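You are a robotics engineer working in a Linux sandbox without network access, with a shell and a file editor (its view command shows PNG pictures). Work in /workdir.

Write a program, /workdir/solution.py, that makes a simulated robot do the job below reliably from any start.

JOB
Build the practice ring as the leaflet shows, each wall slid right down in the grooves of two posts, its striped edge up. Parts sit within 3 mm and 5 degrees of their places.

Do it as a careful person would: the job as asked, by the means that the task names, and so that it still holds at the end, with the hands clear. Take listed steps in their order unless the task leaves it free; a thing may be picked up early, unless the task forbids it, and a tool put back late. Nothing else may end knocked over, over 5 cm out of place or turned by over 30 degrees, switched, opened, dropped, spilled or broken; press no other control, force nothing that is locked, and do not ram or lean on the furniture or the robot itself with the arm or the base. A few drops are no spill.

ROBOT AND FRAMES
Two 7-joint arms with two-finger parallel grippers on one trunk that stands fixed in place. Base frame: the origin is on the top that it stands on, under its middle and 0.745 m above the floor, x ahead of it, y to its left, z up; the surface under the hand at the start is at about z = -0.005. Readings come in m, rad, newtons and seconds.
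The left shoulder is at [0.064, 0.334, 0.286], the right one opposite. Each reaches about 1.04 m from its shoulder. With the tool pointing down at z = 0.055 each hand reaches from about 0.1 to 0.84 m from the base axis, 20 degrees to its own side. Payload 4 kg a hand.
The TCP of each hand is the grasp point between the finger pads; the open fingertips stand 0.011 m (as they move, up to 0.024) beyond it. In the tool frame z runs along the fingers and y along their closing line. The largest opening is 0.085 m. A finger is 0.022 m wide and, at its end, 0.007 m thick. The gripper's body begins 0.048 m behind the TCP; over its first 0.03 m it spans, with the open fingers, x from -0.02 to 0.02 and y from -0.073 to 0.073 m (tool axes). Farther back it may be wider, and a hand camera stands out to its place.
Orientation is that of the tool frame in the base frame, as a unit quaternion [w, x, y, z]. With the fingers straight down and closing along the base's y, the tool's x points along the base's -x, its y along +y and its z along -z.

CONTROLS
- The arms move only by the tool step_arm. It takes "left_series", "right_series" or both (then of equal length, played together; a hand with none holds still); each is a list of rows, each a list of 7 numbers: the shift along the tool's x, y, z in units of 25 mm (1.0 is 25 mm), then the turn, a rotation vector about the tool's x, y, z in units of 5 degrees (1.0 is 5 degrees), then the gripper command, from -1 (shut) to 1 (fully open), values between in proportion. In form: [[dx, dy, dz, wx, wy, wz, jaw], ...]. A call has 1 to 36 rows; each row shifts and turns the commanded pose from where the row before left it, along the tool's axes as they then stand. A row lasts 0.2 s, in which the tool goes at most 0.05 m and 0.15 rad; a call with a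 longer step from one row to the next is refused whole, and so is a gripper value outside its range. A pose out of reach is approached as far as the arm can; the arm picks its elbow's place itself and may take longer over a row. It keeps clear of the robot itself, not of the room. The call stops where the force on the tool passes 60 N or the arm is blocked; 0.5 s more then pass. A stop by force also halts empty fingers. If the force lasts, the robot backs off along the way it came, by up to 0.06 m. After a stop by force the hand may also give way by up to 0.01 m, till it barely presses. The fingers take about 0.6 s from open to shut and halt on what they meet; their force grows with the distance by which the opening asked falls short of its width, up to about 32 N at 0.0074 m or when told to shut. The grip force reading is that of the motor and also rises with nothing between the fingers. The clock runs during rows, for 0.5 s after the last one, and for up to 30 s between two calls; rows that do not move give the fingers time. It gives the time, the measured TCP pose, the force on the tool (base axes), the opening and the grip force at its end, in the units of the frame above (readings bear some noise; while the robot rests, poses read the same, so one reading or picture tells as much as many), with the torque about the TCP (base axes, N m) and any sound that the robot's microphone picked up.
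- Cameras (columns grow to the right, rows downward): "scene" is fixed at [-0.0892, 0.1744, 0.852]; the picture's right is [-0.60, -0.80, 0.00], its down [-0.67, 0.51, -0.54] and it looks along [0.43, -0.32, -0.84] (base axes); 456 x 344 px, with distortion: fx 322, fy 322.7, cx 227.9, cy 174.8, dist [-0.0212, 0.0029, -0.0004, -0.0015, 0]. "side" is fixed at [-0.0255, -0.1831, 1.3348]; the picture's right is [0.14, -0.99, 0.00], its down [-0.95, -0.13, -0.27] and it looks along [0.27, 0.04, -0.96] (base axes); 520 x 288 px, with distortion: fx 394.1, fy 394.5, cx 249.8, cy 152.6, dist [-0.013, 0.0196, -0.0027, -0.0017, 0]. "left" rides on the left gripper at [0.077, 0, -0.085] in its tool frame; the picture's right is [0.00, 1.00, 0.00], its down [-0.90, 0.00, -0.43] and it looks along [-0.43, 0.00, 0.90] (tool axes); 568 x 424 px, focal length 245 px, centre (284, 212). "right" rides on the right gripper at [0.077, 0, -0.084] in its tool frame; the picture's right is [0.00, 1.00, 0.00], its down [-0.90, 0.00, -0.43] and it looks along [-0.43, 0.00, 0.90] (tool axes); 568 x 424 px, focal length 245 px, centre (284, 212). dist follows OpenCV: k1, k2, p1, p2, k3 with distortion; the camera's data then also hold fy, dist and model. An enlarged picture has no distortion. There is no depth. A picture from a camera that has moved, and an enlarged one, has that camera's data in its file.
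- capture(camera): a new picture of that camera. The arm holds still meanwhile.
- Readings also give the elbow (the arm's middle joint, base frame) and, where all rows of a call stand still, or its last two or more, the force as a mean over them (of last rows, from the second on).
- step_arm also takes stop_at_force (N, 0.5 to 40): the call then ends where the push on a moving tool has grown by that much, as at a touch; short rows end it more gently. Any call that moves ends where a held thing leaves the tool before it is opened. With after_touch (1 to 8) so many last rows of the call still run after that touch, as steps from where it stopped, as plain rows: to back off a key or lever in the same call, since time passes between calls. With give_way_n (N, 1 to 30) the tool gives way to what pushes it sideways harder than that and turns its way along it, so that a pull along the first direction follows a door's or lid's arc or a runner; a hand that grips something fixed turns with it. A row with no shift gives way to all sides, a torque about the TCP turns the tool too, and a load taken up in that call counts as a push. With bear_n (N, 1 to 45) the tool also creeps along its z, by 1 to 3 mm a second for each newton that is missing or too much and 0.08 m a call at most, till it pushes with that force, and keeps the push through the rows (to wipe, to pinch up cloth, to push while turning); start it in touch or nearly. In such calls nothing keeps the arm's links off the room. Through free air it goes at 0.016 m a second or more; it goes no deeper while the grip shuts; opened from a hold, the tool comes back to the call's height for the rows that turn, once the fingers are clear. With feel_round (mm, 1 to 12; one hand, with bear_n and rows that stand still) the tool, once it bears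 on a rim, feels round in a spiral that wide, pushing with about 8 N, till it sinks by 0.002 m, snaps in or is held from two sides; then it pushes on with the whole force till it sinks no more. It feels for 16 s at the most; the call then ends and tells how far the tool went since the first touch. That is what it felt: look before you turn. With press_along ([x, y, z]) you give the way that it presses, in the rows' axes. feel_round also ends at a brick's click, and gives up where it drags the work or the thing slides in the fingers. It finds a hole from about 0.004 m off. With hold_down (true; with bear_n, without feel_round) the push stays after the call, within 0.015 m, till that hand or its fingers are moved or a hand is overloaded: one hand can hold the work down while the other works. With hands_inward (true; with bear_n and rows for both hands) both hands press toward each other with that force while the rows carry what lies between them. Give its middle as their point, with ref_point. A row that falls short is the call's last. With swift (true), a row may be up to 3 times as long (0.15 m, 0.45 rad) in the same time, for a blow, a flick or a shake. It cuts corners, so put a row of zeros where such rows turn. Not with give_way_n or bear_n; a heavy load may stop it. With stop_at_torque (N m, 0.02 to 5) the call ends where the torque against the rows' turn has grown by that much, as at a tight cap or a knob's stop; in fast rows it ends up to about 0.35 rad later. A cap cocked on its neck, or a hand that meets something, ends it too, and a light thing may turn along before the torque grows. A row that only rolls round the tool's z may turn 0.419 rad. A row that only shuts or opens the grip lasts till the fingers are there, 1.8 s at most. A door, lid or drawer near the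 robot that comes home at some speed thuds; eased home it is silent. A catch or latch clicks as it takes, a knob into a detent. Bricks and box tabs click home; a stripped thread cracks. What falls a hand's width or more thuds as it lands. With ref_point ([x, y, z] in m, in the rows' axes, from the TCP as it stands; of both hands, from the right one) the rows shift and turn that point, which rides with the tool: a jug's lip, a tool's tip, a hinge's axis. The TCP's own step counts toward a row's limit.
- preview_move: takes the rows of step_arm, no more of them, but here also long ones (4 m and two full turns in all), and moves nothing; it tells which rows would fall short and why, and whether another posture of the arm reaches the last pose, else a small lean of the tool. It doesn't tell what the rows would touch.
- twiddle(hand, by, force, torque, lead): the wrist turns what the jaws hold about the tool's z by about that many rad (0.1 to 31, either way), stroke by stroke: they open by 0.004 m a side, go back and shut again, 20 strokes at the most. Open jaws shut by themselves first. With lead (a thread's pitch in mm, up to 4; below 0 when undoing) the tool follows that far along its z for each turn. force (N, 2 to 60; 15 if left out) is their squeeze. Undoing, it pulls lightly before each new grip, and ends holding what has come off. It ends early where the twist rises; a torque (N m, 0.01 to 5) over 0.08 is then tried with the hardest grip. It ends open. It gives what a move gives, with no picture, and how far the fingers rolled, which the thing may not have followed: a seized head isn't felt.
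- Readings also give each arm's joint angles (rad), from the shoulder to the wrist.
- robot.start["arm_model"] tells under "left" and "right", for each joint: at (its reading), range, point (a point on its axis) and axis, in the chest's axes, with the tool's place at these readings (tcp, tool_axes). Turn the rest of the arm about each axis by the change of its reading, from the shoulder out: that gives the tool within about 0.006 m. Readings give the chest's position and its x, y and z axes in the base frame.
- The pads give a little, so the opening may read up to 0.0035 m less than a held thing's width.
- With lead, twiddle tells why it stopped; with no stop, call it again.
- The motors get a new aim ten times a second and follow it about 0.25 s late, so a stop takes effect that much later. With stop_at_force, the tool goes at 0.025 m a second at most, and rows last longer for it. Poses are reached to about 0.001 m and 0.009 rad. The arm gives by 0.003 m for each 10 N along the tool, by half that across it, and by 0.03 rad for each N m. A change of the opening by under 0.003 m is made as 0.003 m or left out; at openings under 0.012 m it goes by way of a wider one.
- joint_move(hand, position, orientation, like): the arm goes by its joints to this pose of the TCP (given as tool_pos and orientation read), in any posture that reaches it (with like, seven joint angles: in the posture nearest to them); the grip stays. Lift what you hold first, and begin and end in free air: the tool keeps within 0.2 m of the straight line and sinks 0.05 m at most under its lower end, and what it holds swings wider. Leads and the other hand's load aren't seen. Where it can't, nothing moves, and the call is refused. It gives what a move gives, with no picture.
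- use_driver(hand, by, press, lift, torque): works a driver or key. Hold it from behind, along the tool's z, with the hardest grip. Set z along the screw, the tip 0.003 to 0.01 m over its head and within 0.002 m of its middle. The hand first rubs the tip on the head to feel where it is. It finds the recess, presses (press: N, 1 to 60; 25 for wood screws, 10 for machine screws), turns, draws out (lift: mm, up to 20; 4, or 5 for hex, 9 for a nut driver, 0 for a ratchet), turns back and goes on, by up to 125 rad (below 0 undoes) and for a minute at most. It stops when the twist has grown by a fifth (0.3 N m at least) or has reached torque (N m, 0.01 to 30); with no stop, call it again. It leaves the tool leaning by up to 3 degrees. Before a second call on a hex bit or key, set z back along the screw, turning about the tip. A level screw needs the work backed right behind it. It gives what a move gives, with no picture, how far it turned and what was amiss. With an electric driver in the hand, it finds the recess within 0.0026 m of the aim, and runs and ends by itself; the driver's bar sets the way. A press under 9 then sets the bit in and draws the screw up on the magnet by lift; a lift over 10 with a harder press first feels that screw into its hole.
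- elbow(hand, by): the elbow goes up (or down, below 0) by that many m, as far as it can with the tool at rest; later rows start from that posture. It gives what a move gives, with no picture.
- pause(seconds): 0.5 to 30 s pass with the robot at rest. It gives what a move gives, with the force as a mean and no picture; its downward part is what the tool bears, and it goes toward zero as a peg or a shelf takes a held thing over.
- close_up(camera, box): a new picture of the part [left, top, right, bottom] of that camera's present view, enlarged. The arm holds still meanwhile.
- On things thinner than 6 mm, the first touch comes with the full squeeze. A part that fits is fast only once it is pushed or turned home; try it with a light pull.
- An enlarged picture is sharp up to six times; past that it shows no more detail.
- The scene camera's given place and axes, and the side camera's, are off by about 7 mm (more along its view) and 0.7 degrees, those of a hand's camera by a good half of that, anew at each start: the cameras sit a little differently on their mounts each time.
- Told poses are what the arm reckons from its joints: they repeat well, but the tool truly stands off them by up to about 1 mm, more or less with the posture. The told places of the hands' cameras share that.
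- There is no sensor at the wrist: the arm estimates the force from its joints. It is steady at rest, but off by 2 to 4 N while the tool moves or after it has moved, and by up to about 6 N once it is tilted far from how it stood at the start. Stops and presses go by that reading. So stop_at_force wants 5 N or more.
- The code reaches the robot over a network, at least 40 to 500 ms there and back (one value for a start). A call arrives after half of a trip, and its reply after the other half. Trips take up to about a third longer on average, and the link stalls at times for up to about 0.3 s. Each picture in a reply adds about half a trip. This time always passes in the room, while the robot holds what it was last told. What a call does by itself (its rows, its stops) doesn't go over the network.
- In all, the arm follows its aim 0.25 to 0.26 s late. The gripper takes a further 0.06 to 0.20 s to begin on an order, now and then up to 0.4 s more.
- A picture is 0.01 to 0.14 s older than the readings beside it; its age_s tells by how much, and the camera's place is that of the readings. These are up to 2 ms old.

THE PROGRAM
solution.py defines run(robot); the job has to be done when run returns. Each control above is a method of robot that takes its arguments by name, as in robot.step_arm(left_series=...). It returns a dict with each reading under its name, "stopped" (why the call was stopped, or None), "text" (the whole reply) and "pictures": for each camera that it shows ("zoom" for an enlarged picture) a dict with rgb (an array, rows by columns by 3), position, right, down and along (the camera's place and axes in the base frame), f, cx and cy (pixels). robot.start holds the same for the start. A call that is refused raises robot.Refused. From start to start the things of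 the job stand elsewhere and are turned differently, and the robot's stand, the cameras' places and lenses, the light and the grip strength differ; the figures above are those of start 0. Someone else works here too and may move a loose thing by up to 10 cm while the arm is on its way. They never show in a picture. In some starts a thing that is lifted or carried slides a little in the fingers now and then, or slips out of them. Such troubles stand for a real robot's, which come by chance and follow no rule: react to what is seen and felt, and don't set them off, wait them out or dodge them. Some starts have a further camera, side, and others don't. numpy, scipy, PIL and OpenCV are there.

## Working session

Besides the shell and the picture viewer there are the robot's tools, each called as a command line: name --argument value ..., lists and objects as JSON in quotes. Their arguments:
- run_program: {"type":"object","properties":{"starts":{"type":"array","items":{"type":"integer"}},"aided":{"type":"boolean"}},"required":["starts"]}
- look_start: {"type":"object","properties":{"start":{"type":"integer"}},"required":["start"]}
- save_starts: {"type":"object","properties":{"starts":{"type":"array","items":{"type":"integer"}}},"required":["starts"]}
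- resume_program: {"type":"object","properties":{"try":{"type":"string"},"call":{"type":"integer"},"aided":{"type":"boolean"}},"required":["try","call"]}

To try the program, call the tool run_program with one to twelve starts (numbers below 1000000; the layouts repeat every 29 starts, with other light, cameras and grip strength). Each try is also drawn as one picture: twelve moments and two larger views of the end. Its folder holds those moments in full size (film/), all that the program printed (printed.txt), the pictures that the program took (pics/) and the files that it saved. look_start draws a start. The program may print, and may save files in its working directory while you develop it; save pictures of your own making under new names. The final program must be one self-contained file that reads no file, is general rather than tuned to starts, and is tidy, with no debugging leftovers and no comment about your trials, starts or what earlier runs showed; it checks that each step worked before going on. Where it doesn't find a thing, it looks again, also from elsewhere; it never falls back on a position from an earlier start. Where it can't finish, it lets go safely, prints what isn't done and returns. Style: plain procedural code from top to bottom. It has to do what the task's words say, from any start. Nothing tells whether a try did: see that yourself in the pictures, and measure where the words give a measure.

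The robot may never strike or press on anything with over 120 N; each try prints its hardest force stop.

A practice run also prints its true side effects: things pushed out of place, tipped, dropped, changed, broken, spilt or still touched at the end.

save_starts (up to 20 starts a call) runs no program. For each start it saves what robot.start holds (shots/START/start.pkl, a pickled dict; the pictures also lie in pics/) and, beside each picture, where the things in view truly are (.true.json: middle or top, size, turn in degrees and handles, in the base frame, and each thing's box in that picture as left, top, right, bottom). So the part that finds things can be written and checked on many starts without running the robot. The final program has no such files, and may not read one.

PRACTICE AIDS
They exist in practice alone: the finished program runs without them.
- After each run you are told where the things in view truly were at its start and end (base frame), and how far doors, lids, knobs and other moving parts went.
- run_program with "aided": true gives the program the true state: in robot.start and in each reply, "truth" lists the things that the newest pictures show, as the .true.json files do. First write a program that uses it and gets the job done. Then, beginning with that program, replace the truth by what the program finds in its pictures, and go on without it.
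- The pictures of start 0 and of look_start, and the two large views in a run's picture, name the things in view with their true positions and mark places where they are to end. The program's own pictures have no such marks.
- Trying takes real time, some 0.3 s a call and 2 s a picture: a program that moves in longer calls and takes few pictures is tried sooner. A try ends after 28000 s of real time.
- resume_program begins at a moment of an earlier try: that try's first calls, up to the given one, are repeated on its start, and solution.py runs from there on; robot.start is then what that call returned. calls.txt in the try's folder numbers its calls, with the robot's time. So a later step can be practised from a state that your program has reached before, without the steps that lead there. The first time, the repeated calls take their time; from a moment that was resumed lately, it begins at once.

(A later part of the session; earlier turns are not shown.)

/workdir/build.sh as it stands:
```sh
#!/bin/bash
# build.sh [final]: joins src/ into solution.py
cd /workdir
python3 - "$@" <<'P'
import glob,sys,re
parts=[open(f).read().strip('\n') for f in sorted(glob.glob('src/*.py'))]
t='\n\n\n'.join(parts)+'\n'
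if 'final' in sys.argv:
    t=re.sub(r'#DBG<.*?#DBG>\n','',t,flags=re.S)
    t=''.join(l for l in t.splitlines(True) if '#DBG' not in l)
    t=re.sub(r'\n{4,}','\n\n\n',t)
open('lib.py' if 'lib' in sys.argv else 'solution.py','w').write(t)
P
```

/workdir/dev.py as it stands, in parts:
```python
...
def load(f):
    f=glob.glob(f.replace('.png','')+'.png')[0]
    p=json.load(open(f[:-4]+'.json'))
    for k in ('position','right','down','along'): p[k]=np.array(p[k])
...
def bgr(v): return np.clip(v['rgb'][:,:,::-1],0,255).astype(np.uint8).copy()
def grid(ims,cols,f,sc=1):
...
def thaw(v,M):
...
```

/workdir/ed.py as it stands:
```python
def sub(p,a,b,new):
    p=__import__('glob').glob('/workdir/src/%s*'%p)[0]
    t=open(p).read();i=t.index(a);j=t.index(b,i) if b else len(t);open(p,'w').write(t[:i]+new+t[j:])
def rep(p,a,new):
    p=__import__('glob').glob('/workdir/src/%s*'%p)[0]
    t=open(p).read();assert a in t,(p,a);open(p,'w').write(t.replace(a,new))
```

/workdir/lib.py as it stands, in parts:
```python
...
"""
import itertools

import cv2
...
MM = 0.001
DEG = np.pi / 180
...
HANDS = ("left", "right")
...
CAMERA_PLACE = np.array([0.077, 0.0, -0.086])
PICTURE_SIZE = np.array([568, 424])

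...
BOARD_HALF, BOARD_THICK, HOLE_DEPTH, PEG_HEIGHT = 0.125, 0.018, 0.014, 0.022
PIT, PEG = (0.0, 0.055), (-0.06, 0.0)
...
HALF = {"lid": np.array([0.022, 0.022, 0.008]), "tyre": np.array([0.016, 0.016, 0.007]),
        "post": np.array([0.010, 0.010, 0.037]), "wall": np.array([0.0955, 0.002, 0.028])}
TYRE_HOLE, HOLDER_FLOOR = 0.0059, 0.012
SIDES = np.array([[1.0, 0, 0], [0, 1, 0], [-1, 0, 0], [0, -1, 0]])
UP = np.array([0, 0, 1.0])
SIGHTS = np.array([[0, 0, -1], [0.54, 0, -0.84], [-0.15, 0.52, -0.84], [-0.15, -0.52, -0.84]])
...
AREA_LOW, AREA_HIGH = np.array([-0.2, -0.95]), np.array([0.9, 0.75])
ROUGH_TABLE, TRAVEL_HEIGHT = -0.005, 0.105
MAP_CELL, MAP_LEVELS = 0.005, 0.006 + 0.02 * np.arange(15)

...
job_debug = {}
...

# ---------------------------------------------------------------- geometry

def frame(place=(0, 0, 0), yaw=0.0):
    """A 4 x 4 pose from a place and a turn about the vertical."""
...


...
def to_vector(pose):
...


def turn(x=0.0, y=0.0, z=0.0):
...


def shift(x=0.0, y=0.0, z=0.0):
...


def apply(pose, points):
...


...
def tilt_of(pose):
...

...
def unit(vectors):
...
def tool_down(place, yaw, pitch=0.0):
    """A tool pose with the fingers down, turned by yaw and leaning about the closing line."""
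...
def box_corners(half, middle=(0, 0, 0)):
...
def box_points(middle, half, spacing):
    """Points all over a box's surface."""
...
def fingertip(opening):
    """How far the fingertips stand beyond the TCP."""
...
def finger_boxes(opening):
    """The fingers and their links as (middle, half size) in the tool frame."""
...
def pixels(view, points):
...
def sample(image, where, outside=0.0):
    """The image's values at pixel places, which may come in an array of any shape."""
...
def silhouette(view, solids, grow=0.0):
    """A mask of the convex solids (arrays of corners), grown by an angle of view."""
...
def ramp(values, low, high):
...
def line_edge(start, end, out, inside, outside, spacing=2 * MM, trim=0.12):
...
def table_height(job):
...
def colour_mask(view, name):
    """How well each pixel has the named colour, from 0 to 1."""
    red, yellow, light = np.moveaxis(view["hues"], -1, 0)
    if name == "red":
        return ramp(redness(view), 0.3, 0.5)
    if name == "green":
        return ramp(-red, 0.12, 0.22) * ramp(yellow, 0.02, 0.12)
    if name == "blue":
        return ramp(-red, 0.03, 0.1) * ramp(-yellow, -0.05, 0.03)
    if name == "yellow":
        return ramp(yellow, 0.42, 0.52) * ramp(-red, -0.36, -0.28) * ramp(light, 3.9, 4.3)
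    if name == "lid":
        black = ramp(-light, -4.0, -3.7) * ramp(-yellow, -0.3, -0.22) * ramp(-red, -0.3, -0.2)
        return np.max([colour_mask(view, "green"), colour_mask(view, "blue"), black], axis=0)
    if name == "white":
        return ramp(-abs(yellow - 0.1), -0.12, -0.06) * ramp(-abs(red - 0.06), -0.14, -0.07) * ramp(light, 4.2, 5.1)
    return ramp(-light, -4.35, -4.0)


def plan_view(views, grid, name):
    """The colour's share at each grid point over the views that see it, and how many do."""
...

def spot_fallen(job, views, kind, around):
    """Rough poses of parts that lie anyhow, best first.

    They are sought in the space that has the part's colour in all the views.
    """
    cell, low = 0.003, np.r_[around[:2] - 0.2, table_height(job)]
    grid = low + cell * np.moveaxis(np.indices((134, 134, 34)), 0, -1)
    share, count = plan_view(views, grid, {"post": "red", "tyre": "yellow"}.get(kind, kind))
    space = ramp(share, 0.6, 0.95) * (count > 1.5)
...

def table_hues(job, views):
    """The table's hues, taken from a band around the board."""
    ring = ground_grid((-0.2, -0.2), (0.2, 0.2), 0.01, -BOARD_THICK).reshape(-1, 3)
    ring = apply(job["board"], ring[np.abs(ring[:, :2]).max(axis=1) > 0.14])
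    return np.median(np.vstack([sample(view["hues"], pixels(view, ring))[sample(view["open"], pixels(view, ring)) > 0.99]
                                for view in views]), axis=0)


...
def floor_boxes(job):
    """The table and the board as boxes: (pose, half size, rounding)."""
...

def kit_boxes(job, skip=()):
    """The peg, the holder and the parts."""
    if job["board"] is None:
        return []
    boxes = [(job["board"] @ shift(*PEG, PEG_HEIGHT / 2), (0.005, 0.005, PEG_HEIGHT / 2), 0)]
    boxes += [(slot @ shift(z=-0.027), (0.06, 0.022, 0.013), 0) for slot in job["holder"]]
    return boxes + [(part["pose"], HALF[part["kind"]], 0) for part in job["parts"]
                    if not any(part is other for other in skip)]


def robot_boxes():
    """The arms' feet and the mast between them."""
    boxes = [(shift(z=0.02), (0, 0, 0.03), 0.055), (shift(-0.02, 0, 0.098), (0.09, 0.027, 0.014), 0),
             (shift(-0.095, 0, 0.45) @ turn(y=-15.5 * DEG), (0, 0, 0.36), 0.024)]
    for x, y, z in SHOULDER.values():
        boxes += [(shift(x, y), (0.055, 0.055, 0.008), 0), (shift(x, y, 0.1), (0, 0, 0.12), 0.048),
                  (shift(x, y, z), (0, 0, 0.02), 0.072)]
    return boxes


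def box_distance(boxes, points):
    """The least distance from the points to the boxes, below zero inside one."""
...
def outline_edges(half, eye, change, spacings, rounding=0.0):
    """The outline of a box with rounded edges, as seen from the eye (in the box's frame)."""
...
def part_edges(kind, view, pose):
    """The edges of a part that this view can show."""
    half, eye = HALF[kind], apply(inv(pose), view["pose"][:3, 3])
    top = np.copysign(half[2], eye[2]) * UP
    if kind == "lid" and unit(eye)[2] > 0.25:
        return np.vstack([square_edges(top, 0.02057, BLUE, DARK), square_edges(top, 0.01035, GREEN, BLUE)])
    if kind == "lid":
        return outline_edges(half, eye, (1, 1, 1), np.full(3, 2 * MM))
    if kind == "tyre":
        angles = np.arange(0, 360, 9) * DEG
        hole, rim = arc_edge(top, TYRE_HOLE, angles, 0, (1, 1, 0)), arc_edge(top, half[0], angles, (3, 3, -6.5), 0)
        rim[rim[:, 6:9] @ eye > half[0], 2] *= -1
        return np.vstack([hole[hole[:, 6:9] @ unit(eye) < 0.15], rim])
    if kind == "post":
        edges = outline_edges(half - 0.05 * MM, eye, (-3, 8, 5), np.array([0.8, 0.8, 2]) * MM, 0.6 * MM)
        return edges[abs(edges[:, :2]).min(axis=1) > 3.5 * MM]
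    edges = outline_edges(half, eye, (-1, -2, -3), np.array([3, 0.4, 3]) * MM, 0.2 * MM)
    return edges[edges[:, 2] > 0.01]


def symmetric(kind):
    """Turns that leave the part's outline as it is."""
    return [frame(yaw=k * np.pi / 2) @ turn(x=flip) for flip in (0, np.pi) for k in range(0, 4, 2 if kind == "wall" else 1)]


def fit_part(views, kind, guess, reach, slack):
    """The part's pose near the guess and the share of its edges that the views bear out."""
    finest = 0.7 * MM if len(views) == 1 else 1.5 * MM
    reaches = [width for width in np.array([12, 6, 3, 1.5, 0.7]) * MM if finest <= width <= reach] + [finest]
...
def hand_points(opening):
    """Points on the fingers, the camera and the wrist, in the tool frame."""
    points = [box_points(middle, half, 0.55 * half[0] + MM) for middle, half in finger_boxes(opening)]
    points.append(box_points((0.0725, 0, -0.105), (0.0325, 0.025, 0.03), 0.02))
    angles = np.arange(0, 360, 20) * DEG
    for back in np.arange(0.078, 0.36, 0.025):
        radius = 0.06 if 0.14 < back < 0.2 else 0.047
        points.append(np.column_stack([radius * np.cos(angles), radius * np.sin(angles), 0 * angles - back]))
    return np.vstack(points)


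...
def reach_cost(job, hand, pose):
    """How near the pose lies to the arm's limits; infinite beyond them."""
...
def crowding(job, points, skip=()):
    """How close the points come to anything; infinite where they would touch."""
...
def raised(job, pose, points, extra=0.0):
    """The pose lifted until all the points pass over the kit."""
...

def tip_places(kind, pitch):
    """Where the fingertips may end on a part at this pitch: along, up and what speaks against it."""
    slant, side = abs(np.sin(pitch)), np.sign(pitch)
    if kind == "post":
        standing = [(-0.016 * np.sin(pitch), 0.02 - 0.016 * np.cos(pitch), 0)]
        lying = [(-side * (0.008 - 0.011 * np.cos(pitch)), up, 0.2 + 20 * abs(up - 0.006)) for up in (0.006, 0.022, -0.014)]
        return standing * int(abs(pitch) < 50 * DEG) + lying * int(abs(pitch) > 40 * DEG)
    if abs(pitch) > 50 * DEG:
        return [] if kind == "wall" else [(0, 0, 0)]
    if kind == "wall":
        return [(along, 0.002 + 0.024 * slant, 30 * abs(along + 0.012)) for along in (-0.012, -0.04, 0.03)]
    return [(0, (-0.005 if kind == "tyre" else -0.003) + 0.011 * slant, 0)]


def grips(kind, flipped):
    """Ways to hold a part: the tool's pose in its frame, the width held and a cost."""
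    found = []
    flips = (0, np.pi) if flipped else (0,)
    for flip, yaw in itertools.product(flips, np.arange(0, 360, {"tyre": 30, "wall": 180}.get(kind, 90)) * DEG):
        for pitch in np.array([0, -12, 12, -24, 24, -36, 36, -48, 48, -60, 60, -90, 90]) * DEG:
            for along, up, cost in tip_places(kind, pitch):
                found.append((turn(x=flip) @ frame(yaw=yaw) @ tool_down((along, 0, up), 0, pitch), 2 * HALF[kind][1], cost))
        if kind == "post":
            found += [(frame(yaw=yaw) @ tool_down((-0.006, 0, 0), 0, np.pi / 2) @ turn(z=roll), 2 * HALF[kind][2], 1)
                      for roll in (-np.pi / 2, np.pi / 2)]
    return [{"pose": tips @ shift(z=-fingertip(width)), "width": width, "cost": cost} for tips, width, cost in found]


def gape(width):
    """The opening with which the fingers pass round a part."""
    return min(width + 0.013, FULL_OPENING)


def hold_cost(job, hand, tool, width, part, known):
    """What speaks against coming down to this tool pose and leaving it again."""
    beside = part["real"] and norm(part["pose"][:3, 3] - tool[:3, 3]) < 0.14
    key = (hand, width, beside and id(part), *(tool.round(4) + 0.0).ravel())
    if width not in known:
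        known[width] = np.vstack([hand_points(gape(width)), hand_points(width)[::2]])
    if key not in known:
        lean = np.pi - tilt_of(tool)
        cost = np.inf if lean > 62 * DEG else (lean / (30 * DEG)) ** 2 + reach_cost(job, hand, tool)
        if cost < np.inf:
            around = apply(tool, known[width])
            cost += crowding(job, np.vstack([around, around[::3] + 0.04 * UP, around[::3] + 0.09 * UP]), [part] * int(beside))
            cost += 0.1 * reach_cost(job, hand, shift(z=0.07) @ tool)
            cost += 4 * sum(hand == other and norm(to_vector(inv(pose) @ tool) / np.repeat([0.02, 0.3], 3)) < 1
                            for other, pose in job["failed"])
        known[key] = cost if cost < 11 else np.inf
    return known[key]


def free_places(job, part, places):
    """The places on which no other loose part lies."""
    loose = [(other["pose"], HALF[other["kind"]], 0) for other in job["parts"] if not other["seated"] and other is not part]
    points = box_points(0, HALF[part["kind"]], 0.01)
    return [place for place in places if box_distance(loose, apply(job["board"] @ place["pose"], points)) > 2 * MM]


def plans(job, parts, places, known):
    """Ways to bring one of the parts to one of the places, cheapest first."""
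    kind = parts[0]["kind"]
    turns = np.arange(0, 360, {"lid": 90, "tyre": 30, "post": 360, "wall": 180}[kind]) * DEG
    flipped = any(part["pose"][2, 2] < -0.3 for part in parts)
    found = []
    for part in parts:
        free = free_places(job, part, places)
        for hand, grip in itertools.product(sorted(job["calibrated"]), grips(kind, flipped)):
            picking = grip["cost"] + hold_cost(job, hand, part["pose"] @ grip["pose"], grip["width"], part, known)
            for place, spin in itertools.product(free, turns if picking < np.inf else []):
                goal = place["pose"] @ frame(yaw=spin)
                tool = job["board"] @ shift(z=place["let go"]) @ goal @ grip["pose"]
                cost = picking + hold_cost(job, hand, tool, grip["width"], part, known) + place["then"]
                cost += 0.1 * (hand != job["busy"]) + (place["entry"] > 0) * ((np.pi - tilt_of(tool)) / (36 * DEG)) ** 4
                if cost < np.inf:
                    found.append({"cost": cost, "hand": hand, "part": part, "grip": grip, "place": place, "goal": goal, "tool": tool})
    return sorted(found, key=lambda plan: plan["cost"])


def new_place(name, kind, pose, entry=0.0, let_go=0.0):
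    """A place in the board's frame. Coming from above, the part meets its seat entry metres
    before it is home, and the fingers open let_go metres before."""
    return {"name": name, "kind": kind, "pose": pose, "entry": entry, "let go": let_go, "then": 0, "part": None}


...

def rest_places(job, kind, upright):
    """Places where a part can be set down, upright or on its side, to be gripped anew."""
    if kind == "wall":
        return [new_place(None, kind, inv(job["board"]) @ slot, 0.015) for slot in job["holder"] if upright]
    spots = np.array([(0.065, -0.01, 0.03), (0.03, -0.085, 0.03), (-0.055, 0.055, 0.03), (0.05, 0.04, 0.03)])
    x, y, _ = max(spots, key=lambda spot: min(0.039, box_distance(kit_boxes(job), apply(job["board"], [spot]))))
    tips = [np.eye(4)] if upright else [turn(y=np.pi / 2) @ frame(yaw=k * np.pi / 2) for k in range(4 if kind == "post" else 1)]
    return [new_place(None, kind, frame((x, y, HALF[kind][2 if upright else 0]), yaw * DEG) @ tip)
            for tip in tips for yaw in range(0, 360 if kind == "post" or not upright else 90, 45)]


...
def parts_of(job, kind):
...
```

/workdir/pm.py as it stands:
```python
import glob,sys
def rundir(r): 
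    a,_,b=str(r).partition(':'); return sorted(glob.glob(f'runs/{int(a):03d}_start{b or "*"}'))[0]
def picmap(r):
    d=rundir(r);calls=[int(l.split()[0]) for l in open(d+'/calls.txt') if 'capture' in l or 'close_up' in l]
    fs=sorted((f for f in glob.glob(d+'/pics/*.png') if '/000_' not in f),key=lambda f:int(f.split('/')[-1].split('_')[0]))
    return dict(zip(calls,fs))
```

View /workdir/v/a.png

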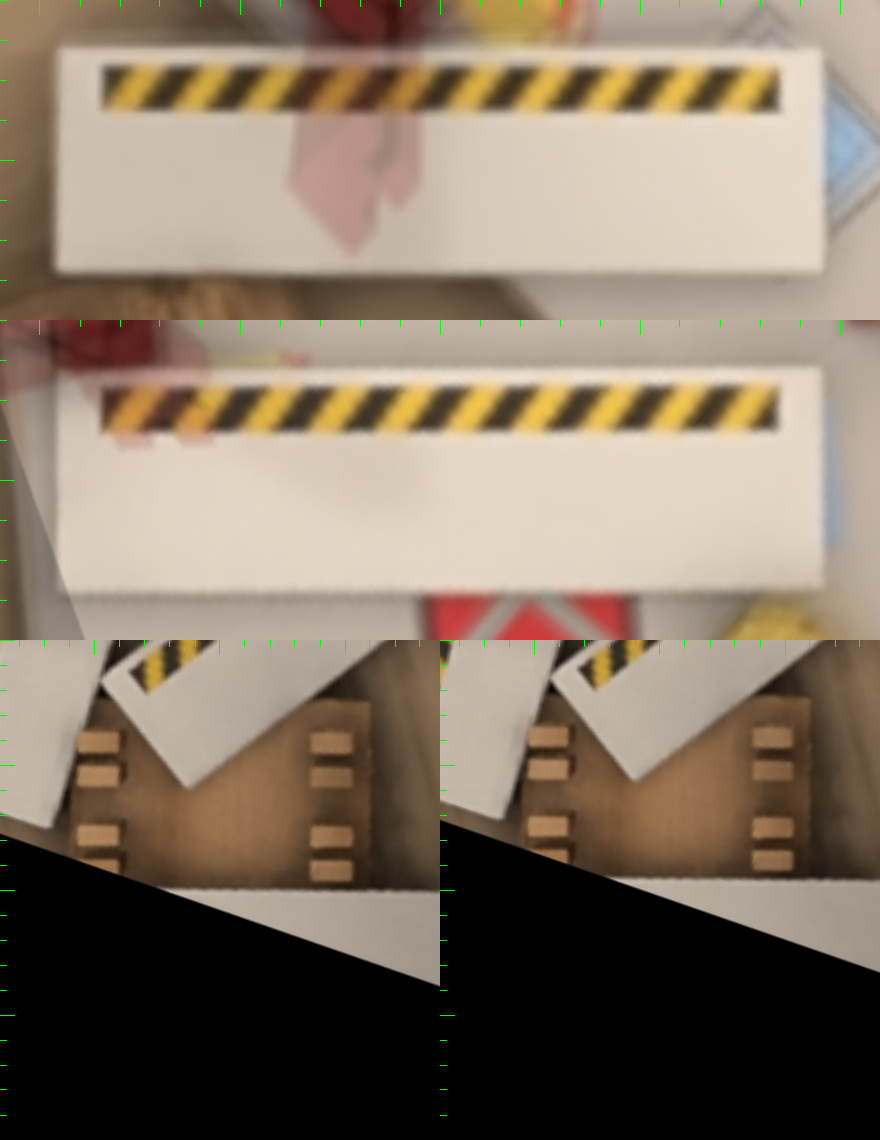

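```bash
cd /workdir && python3 - <<'E'
from ed import *
rep('00','TYRE_HOLE, HOLDER_FLOOR = 0.0059, 0.012\n','''TYRE_HOLE, HOLDER_FLOOR = 0.0059, 0.012
BAND_HALF, BAND_LOW, BAND_HIGH = 0.0846, 0.0121, 0.0233
''')
rep('50','''    if name == "white":''','''    if name == "stripes":
        bright = cv2.dilate(light, np.ones((7, 7), np.uint8))
        both = [colour_mask(view, "yellow") * ramp(light - cv2.erode(light, np.ones((7, 7), np.uint8)), 0.1, 0.3),
                ramp(bright - light, 0.55, 0.8)]
        return ramp(np.min([cv2.GaussianBlur(mask, (0, 0), 2.5) for mask in both], axis=0), 0.02, 0.16)
    if name == "white":''')
E
./build.sh lib; cat > t14.py <<'E'
from dev import *
from pm import *
import pickle
ims=[]
for s,k,n in ((0,1,1),(2,1,2),(5,2,1),(9,0,2),(25,0,1),(25,2,2)):
    r='14:%d'%s;M=picmap(r);d=pickle.load(open(rundir(r)+'/drops.pkl','rb'))[k]
    v=thaw(d['views'][n],M);j=pickle.loads(d['job']);c=pixels(v,np.r_[j['last seen']['wall'],0]).astype(int)
    for im in (bgr(v),(np.dstack([colour_mask(v,'stripes')]*3)*255).astype(np.uint8)):
        ims.append(cv2.getRectSubPix(im,(300,240),(float(c[0]),float(c[1]))))
grid(ims,4,'v/a.png')
E
python3 t14.py
```

```text
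(no output)
```

View /workdir/v/a.png

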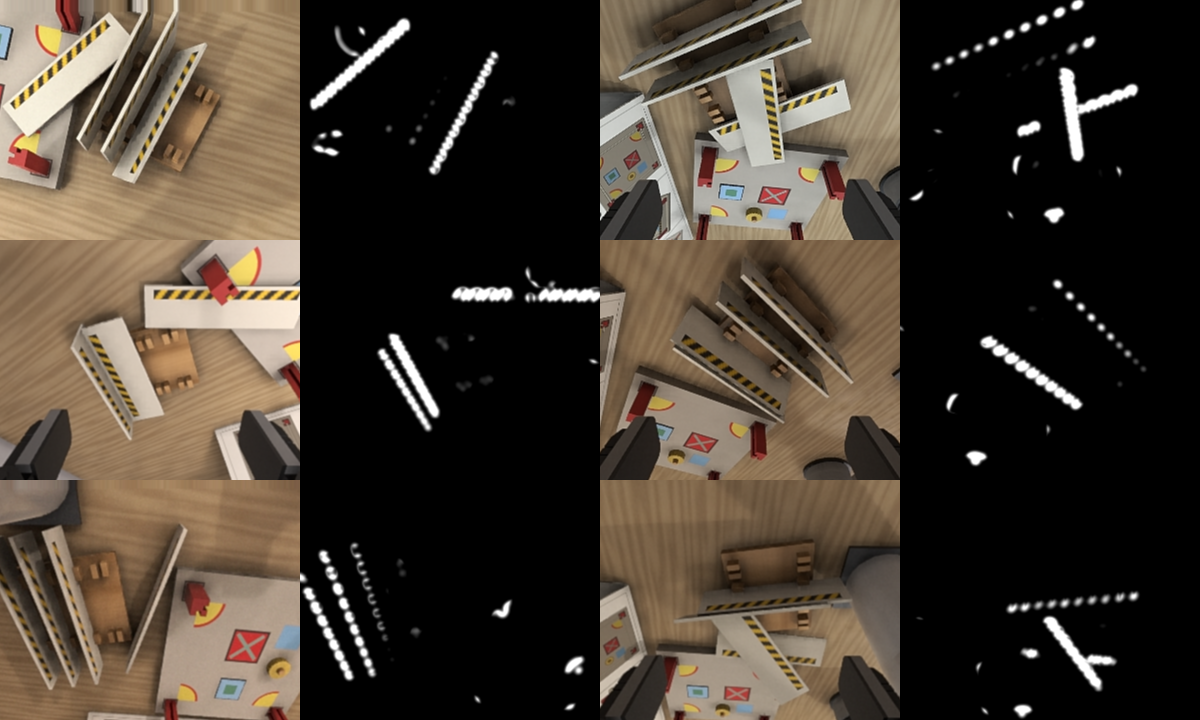

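```bash
cd /workdir && python3 - <<'E'
from ed import *
sub('50','    if name == "stripes":','    if name == "white":','''    if name == "stripes":
        near = np.ones((7, 7), np.uint8)
        both = [ramp(yellow, 0.46, 0.58) * ramp(-red, -0.36, -0.28) * ramp(light - cv2.erode(light, near), 0.2, 0.4),
                ramp(cv2.dilate(light, near) - light, 0.5, 0.75)]
        return ramp(np.min([cv2.GaussianBlur(mask, (0, 0), 2.5) for mask in both], axis=0), 0.02, 0.2)
''')
sub('50','def spot_fallen','# ------------------------------------','''def anneal(places, turns, rate, least):
    """Jiggles many poses toward a better rating. Returns the distinct good ones, best first."""
    chance, scores = np.random.default_rng(0), rate(places, turns)
    for step in np.geomspace(1, 0.06, 160):
        tried_places = places + step * chance.normal(0, 0.008, places.shape)
        tried_turns = Rotation.from_rotvec(step * chance.normal(0, 0.5, places.shape) * chance.random((len(places), 1))).as_matrix() @ turns
        tried = rate(tried_places, tried_turns)
        better = tried > scores
        places[better], turns[better], scores[better] = tried_places[better], tried_turns[better], tried[better]
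        keep = np.argsort(-scores)[:max(300, int(0.99 * len(scores)))]
        places, turns, scores = places[keep], turns[keep], scores[keep]
    found = []
    job_debug["scores"] = []  #DBG
    for place, spin, score in zip(places, turns, scores):
        if score > least and all(norm(place - pose[:3, 3]) > 0.018 for pose in found):
            found.append(frame(place))
            found[-1][:3, :3] = spin
            job_debug["scores"].append(round(float(score), 2))  #DBG
    return found


def spot_fallen(job, views, kind, around):
    """Rough poses of parts that lie anyhow, best first.

    They are sought in the space that has the part's colour in all the views.
    """
    cell, low = 0.003, np.r_[around - 0.2, table_height(job)]
    grid = low + cell * np.moveaxis(np.indices((134, 134, 34)), 0, -1)
    share, count = plan_view(views, grid, {"post": "red", "tyre": "yellow", "lid": "lid"}[kind])
    space = ramp(share, 0.6, 0.95) * (count > 1.5)
    for pose, half, _ in floor_boxes(job) + kit_boxes(job):
        space[np.all(abs(apply(inv(pose), grid)) < half, axis=-1)] = 0
    if np.sum(space > 0.6) < 20:
        return []
    inner = box_points(0, HALF[kind] - 2.5 * MM, 0.01)
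    if kind == "tyre":
        inner[:, :2] = unit(inner[:, :2]) * (HALF[kind][0] - 2.5 * MM)
    points = np.vstack([inner, inner * (HALF[kind] + 7 * MM) / (HALF[kind] - 2.5 * MM)])
    weights, smooth = np.repeat([1, -0.6], len(inner)) / len(inner), 0.6 * space + 0.4 * gaussian_filter(space, 1.5)

    def rate(places, turns):
        where = (turns @ points.T + (places - low)[..., None]) / cell
        return map_coordinates(smooth, np.moveaxis(where, 1, 0), order=1) @ weights

    chance = np.random.default_rng(0)
    return anneal(chance.choice(grid[space > 0.6], 1200), Rotation.from_quat(chance.normal(size=(1200, 4))).as_matrix(), rate, 0.42)


def spot_fallen_walls(job, views, around):
    """Rough poses of walls that lie anyhow, best first, found by their striped bands."""
    band = box_corners((BAND_HALF, 0.002, (BAND_HIGH - BAND_LOW) / 2), (BAND_HIGH + BAND_LOW) / 2 * UP)
    known = [apply(part["pose"], band) for part in parts_of(job, "wall")]
    masks = [colour_mask(view, "stripes") * view["open"] * (1 - silhouette(view, known, 0.012)) for view in views]
    chance, pairs = np.random.default_rng(0), np.zeros((0, 2, 3))
    for view, mask in zip(views, masks):
        if np.sum(mask > 0.4) > 20:
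            spots = chance.choice(np.argwhere(mask > 0.4)[:, ::-1], (1500, 2))
            rays = np.dstack([(spots - view["centre"]) / view["f"], np.ones((1500, 2))]) @ view["pose"][:3, :3].T
            heights = table_height(job) + chance.uniform(0, 0.08, (1500, 1, 1))
            pairs = np.vstack([pairs, view["pose"][:3, 3] + rays * (heights - view["pose"][2, 3]) / rays[..., 2:]])
    pairs = pairs[np.all(norm(pairs[..., :2] - around, axis=-1) < 0.27, axis=1)]
    if len(pairs) < 20:
        return []
    steps = np.r_[np.linspace(-0.08, 0.08, 20), -0.098, 0.098]
    weights = np.r_[np.ones(20), -1, -1] / 20 / len(views)

    def rate(places, turns):
        points = places[:, None] + steps[:, None] * turns[:, None, :, 0]
        outside = np.maximum(abs(points[..., 2] - table_height(job) - 0.045).max(axis=1) - 0.045, 0)
        return sum(sample(mask, pixels(view, points)) for view, mask in zip(views, masks)) @ weights - 5 * outside - 0.1 * turns[:, 2, 0] ** 2

    turns = np.array([frame(yaw=np.arctan2(y, x))[:3, :3] for x, y, _ in pairs[:, 1] - pairs[:, 0]])
    found = []
    for line in anneal(pairs.mean(axis=1), turns, rate, 0.1)[:3]:
        guesses = [line @ turn(x=roll * DEG) @ shift(z=-(BAND_HIGH + BAND_LOW) / 2) for roll in range(0, 360, 20)]
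        found += [fit_part(views, "wall", guess, 6 * MM, np.repeat([5 * MM, 0.2], 3)) for guess in guesses]
    job_debug["scores"] = job_debug["scores"][:3] + [round(float(fit[1]), 2) for fit in sorted(found, key=lambda fit: -fit[1])[:3]]  #DBG
    return [pose for pose, share in sorted(found, key=lambda fit: -fit[1])[:2] if share > 0.45]


''')
sub('55','    edges = outline_edges(half, eye, (-1, -2, -3)','def symmetric','''    edges = outline_edges(half, eye, (-1, -2, -3), np.array([3, 0.4, 3]) * MM, 0.2 * MM)
    if abs(pose[2, 2]) > 0.95:
        edges = edges[edges[:, 2] * pose[2, 2] > 0.01]
    if abs(eye[1]) < 0.25 * abs(eye[2]):
        return edges
    corners = np.array([(x * BAND_HALF, np.copysign(half[1], eye[1]), z)
                        for x, z in ((-1, BAND_LOW), (1, BAND_LOW), (1, BAND_HIGH), (-1, BAND_HIGH))])
    return np.vstack([edges] + [line_edge(start, end, np.cross([0, 1, 0], unit(end - start)), 0, (0, 0, 1), 3 * MM)
                                for start, end in zip(corners, np.roll(corners, -1, axis=0))])


''')
E
./build.sh lib; cat > t15.py <<'E'
from dev import *
from pm import *
import pickle,time
ims=[]
for s in (0,2,5,9,25):
    r='14:%d'%s;M=picmap(r);D=pickle.load(open(rundir(r)+'/drops.pkl','rb'));old=[]
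    for k,d in enumerate(D):
        V=[thaw(v,M) for v in d['views']];j=pickle.loads(d['job']);j['parts']+=old;t=time.time()
        F=spot_fallen_walls(j,V,j['last seen']['wall']);v=V[0];im=cv2.resize(bgr(v),None,fx=1.6,fy=1.6)
        if F:
            T=min((t for t in d['truth'] if t['name']=='ring wall'),key=lambda t:norm(t['centre']-F[0][:3,3]))
            print(s,k,lib.job_debug['scores'],((F[0][:3,3]-T['centre'])*1000).round(),round(tilt_of(F[0])/DEG),T['tilt'],round(time.time()-t,1))
            old.append(dict(kind='wall',pose=F[0],real=True,seated=False,measured=True))
            for p in pixels(v,apply(F[0],part_edges('wall',v,F[0])[:,:3])): cv2.circle(im,tuple(((p+.5)*1.6-.5).round().astype(int).tolist()),1,(0,255,0),-1)
        else: print(s,k,lib.job_debug['scores'])
        c=pixels(v,np.r_[j['last seen']['wall'],0])*1.6
        ims.append(cv2.getRectSubPix(im,(320,280),(float(c[0]),float(c[1]))))
    pickle.dump(old,open(f'v/fallen{s}.pkl','wb'))
grid(ims,4,'v/a.png',.9)
E
python3 t15.py
```

```text
0 0 [0.99, 0.87, 0.87, 0.87] [-1.  0.  1.] 95 94 2.7
0 1 [0.75, 0.65, 0.64, 0.91, 0.91, 0.76] [-1. -0.  0.] 40 40 4.6
0 2 [0.67, 0.64, 0.64, 0.91, 0.9, 0.76] [-0.  0.  0.] 42 41 4.8
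0 3 [0.95, 0.88, 0.88, 0.88] [-0. -0.  1.] 91 90 2.7
2 0 [1.0, 0.95, 0.95, 0.95] [ 0. -0.  1.] 67 67 3.0
2 1 [0.87, 0.92, 0.92, 0.92] [-0.  1.  0.] 90 91 2.4
2 2 [1.0, 0.93, 0.93, 0.93] [-1.  1.  0.] 96 95 2.4
2 3 [0.85, 0.96, 0.96, 0.96] [-0.  0.  0.] 99 98 2.5
5 0 [0.96, 0.86, 0.86, 0.86] [-0.  0.  1.] 90 90 2.7
5 1 [0.95, 0.91, 0.91, 0.91] [-0. -0.  1.] 88 88 2.7
5 2 [1.0, 0.98, 0.98, 0.98] [-0.  0.  1.] 91 90 2.7
5 3 [1.0, 0.98, 0.98, 0.98] [-1. -0.  1.] 85 86 3.0
9 0 [0.54, 0.44, 0.44, 0.61, 0.54, 0.51] [ 2. 10. -5.] 0 26 4.4
25 0 [0.25, 0.25, 0.25, 0.81, 0.5, 0.5] [1. 2. 1.] 2 0 3.8
25 1 [0.88, 0.85, 0.84, 0.98, 0.98, 0.98] [-0.  0.  1.] 105 105 5.0
25 2 [0.42, 0.39, 0.38, 0.88, 0.88, 0.88] [-1. -1.  1.] 36 36 4.4
```

```bash
cd /workdir && python3 - <<'E'
from ed import *
# boxes
sub('50','def kit_boxes','def robot_boxes','''def hand_boxes(tool, opening):
    """The fingers, the camera and the wrist."""
    boxes = [(tool @ frame(middle), half, 0) for middle, half in finger_boxes(opening) + [CAMERA_BOX]]
    return boxes + [(tool @ shift(z=-0.22), (0.02, 0.02, 0.112), 0.03)]


def kit_boxes(job, skip=()):
    """The peg, the holder, the parts and any hand that holds one."""
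    if job["board"] is None:
        return []
    boxes = [(job["board"] @ shift(*PEG, PEG_HEIGHT / 2), (0.005, 0.005, PEG_HEIGHT / 2), 0)]
    for slot in job["holder"]:
        boxes.append((slot @ shift(z=-0.034), (0.06, 0.021, 0.006), 0))
        boxes += [(slot @ shift(x, 0, -0.021), (0.009, 0.011, 0.007), 0) for x in (-0.045, 0.045)]
    for part in job["parts"]:
        if not any(part is other for other in skip):
            boxes.append((part["pose"], HALF[part["kind"]], 0))
            for hand in holders(job, part):
                boxes += hand_boxes(job["aim"][hand], part["width"])
    return boxes


''')
rep('50','def table_hues','''def holders(job, part):
    return [hand for hand in HANDS if job["held"][hand] is part]


def table_hues''')
rep('00','PICTURE_SIZE','CAMERA_BOX = ((0.0725, 0, -0.105), (0.0325, 0.025, 0.03))\nPICTURE_SIZE')
rep('60','box_points((0.0725, 0, -0.105), (0.0325, 0.025, 0.03), 0.02)','box_points(*CAMERA_BOX, 0.02)')
sub('60','def tip_places','def gape','''def tip_places(kind, pitch):
    """Where the fingertips may end on a part at this pitch: along, up and what speaks against it."""
    slant, side = abs(np.sin(pitch)), np.sign(pitch)
    if kind == "post":
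        standing = [(-0.016 * np.sin(pitch), 0.02 - 0.016 * np.cos(pitch), 0)]
        lying = [(-side * (0.008 - 0.011 * np.cos(pitch)), up, 0.2 + 20 * abs(up - 0.006)) for up in (0.006, 0.024, -0.022)]
        return standing * int(abs(pitch) < 50 * DEG) + lying * int(abs(pitch) > 40 * DEG)
    if abs(pitch) > 50 * DEG:
        return [] if kind == "wall" else [(0, 0, 0)]
    if kind == "wall":
        return [(along, up + 0.024 * slant, 30 * abs(along + 0.012) + 150 * (up - 0.002))
                for along in (-0.012, -0.04, 0.03, -0.07, 0.07) for up in (0.002, 0.017)[:1 + int(slant < 0.1)]]
    return [(0, (-0.005 if kind == "tyre" else -0.003) + 0.011 * slant, 0)]


def edge_grips():
    """Ways to hold a lying wall from edge to edge: the fingertips' pose, the width and a cost."""
    found = []
    for along, roll, depth, pitch in itertools.product(np.arange(-0.075, 0.08, 0.025), np.arange(-32, 33, 8) * DEG,
                                                       (0.002, 0.0034, 0.009), np.array([0, -12, 12, -30, 30]) * DEG):
        if depth > 0.011 * abs(np.sin(pitch)):
            tips = turn(x=np.pi / 2 + roll) @ tool_down((along, 0, 0.002 - depth - HALF["wall"][2] * abs(np.sin(roll))), 0, pitch)
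            width = 2 * HALF["wall"][1:] @ [abs(np.sin(roll)), np.cos(roll)]
            found.append((tips, width, 20 * abs(abs(along) - 0.04) + 5 * abs(roll) + 2 * abs(pitch) + 0.004 / depth))
    return found


@functools.cache
def grips(kind):
    """Ways to hold a part: the tool's pose in its frame, the width held and a cost."""
    found = edge_grips() if kind == "wall" else []
    for pitch in np.array([0, -12, 12, -24, 24, -36, 36, -48, 48, -60, 60, -90, 90]) * DEG:
        found += [(tool_down((along, 0, up), 0, pitch), 2 * HALF[kind][1], cost) for along, up, cost in tip_places(kind, pitch)]
    if kind == "post":
        found += [(tool_down((-0.006, 0, 0), 0, np.pi / 2) @ turn(z=np.pi / 2), 2 * HALF[kind][2], 1)]
    spins = [turn(x=flip) @ frame(yaw=yaw * DEG) for flip in (0, np.pi) for yaw in range(0, 360, {"tyre": 30, "wall": 180}.get(kind, 90))]
    return [{"pose": spin @ tips @ shift(z=-fingertip(width)), "width": width, "cost": cost}
            for spin in spins for tips, width, cost in found]


''')
rep('00','import itertools\n','import functools\nimport itertools\n')
sub('60','def hold_cost','def free_places','''def hold_cost(job, hand, tool, width, part, known):
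    """What speaks against coming down to this tool pose and leaving it again."""
    if tool[2, 2] > -np.cos(62 * DEG):
        return np.inf
    beside = part["real"] and bool(holders(job, part) or norm(part["pose"][:3, 3] - tool[:3, 3]) < 0.14)
    key = (hand, width, beside and id(part), *(tool.round(4) + 0.0).ravel())
    if width not in known:
        known[width] = np.vstack([hand_points(gape(width)), hand_points(width)[::2]])
    if key not in known:
        cost = ((np.pi - tilt_of(tool)) / (30 * DEG)) ** 2 + reach_cost(job, hand, tool)
        if cost < np.inf:
            around = apply(tool, known[width])
            back = around[::3] - BACK_OFF * tool[:3, 2]
            cost += crowding(job, np.vstack([around, around[::3] + 0.04 * UP, back, back + 0.06 * UP]), [part] * int(beside))
            cost += 0.1 * reach_cost(job, hand, shift(z=0.07) @ tool)
            cost += 4 * sum(hand == other and norm(to_vector(inv(pose) @ tool) / np.repeat([0.02, 0.3], 3)) < 1
                            for other, pose in job["failed"])
        known[key] = cost if cost < 11 else np.inf
    return known[key]


''')
rep('00','ROUGH_TABLE, TRAVEL_HEIGHT = -0.005, 0.105','ROUGH_TABLE, TRAVEL_HEIGHT, BACK_OFF = -0.005, 0.105, 0.03')
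sub('60','def plans','def new_place','''def placings(job, hand, part, grip, places, known, so_far=0.0):
    """Plans that bring the part, held in this way, to one of the places."""
    found = []
    for place, spin in itertools.product(places, range(0, 360, {"lid": 90, "tyre": 30, "post": 360, "wall": 180}[part["kind"]])):
        goal = place["pose"] @ frame(yaw=spin * DEG)
        tool = job["board"] @ shift(z=place["let go"]) @ goal @ grip["pose"]
        cost = so_far + hold_cost(job, hand, tool, grip["width"], part, known) + place["then"]
        cost += 0.1 * (hand != job["busy"]) + (place["entry"] > 0) * ((np.pi - tilt_of(tool)) / (36 * DEG)) ** 4
        if cost < np.inf:
            found.append({"cost": cost, "hand": hand, "part": part, "grip": grip, "place": place, "goal": goal, "tool": tool})
    return found


def pickings(job, parts, known):
    """Plans that only pick up one of the parts."""
    found = []
    for part, hand in itertools.product(parts, sorted(job["calibrated"])):
        for grip in grips(part["kind"]):
            cost = grip["cost"] + hold_cost(job, hand, part["pose"] @ grip["pose"], grip["width"], part, known)
            if cost < np.inf:
                found.append({"cost": cost, "hand": hand, "part": part, "grip": grip, "place": None})
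    return found


def plans(job, parts, places, known):
    """Plans that bring one of the parts to one of the places in one grip."""
    free = {id(part): free_places(job, part, places) for part in parts}
    return [plan for first in pickings(job, parts, known)
            for plan in placings(job, first["hand"], first["part"], first["grip"], free[id(first["part"])], known, first["cost"])]


def cheapest(options):
    return min(options, key=lambda plan: plan["cost"], default={"cost": NO_PLAN})


''')
rep('00','MAP_CELL, MAP_LEVELS','NO_PLAN = 50\nMAP_CELL, MAP_LEVELS')
sub('60','def rest_places',None,'''def rest_places(job, kind):
    """Places where a part can be stood upright, to be gripped anew."""
    if kind == "wall":
        return [new_place(None, kind, inv(job["board"]) @ slot, 0.015) for slot in job["holder"]]
    spots = np.array([(0.065, -0.01, 0.03), (0.03, -0.085, 0.03), (-0.055, 0.055, 0.03), (0.05, 0.04, 0.03)])
    x, y, _ = max(spots, key=lambda spot: min(0.039, box_distance(kit_boxes(job), apply(job["board"], [spot]))))
    return [new_place(None, kind, frame((x, y, HALF[kind][2]), yaw * DEG)) for yaw in range(0, 360 if kind == "post" else 90, 45)]


def choose(job, parts, places):
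    """The next move: a part to its place or, where that is awkward, to a rest or to the other hand."""
    if not parts:
        return None
    known, kind = {}, parts[0]["kind"]
    options = plans(job, parts, places, known)
    best = [[cheapest(plan for plan in options if plan["part"] is part and plan["place"] is place) for place in places]
            for part in parts]
    plan = cheapest(best[row][column] for row, column in zip(*linear_sum_assignment([[plan["cost"] for plan in row] for row in best])))
    if plan["cost"] > 3.5:
        rests = rest_places(job, kind)
        for rest in rests:
            resting = {"kind": kind, "pose": job["board"] @ rest["pose"], "real": False}
            rest["then"] = 1.5 + cheapest(plans(job, [resting], places, known))["cost"]
        passes = [dict(first, cost=first["cost"] + 6) for first in pickings(job, parts, known)]
        plan = cheapest(options + plans(job, parts, rests, known) + passes)
    return plan if plan["cost"] < NO_PLAN else None


def meeting_pose(job, part, tools):
    """The best pose in the air for a part at which both hands are, given their poses in its frame."""
    across = unit(tools["right"][:3, 2] - tools["left"][:3, 2])
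    axis = np.cross(across, [0, 1, 0]) + 1e-9 * UP
    lined_up = turn(*unit(axis) * np.arctan2(norm(axis), across[1]))
    points = np.vstack([apply(tool, hand_points(0.06)[::4]) for tool in tools.values()] + [box_corners(HALF[part["kind"]])])
    options = []
    for x, y, extra, roll in itertools.product((0.28, 0.36, 0.44), (-0.12, 0, 0.12), (0.02, 0.12), range(0, 360, 20)):
        pose = raised(job, shift(x, y) @ turn(y=roll * DEG) @ lined_up, points, extra)
        cost = 5 * extra + sum(reach_cost(job, hand, pose @ tool @ shift(z=back)) / 2 + (pose @ tool)[2, 2] + 1
                               for hand, tool in tools.items() for back in (0, -0.08))
        if cost < np.inf:
            options.append({"cost": cost + crowding(job, apply(pose, points), [part]), "pose": pose})
    return cheapest(options)


def plan_hand_over(job, giver, places):
    """A plan for the other hand to take the held part and, if it can, to place it. None if there is none."""
    part, taker, known = job["held"][giver], HANDS[giver == "left"], {}
    giving = inv(part["in hand"])
    boxes, free = hand_boxes(giving, part["width"]) + hand_boxes(giving, gape(part["width"])), free_places(job, part, places)
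    options = []
    for grip in grips(part["kind"]):
        if grip["width"] == 2 * HALF[part["kind"]][1]:
            gap = box_distance(boxes, apply(grip["pose"], hand_points(gape(grip["width"]))))
            cost = grip["cost"] + 2 * ramp(-gap, -0.02, -0.005)
            if gap > 0.005:
                passing_on = {"cost": cost + 8, "hand": taker, "part": part, "grip": grip, "place": None}
                options.append(cheapest([passing_on] + placings(job, taker, part, grip, free * (taker in job["calibrated"]), known, cost)))
    best = cheapest([])
    for plan in sorted(options, key=lambda plan: plan["cost"])[:40]:
        if plan["cost"] + 2.5 < best["cost"]:
            meeting = meeting_pose(job, part, {giver: giving, taker: plan["grip"]["pose"]})
            best = cheapest([best, dict(plan, cost=plan["cost"] + meeting["cost"], meeting=meeting.get("pose"))])
    return best if best["cost"] < NO_PLAN else None
''')
E
sed -n '/^def pick(/,/^def bring/p' src/80* | head -5; python3 --version
```

```text
def pick(job, plan):
    """Grips the part, if it is still where it was seen, and lifts it. Tells whether that worked."""
    hand, part, grip = plan["hand"], plan["part"], plan["grip"]
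    job["opening"][hand] = gape(grip["width"])
    if not travel(job, hand, raised(job, part["pose"] @ grip["pose"], hand_points(job["opening"][hand]))):
Python 3.13.15
```

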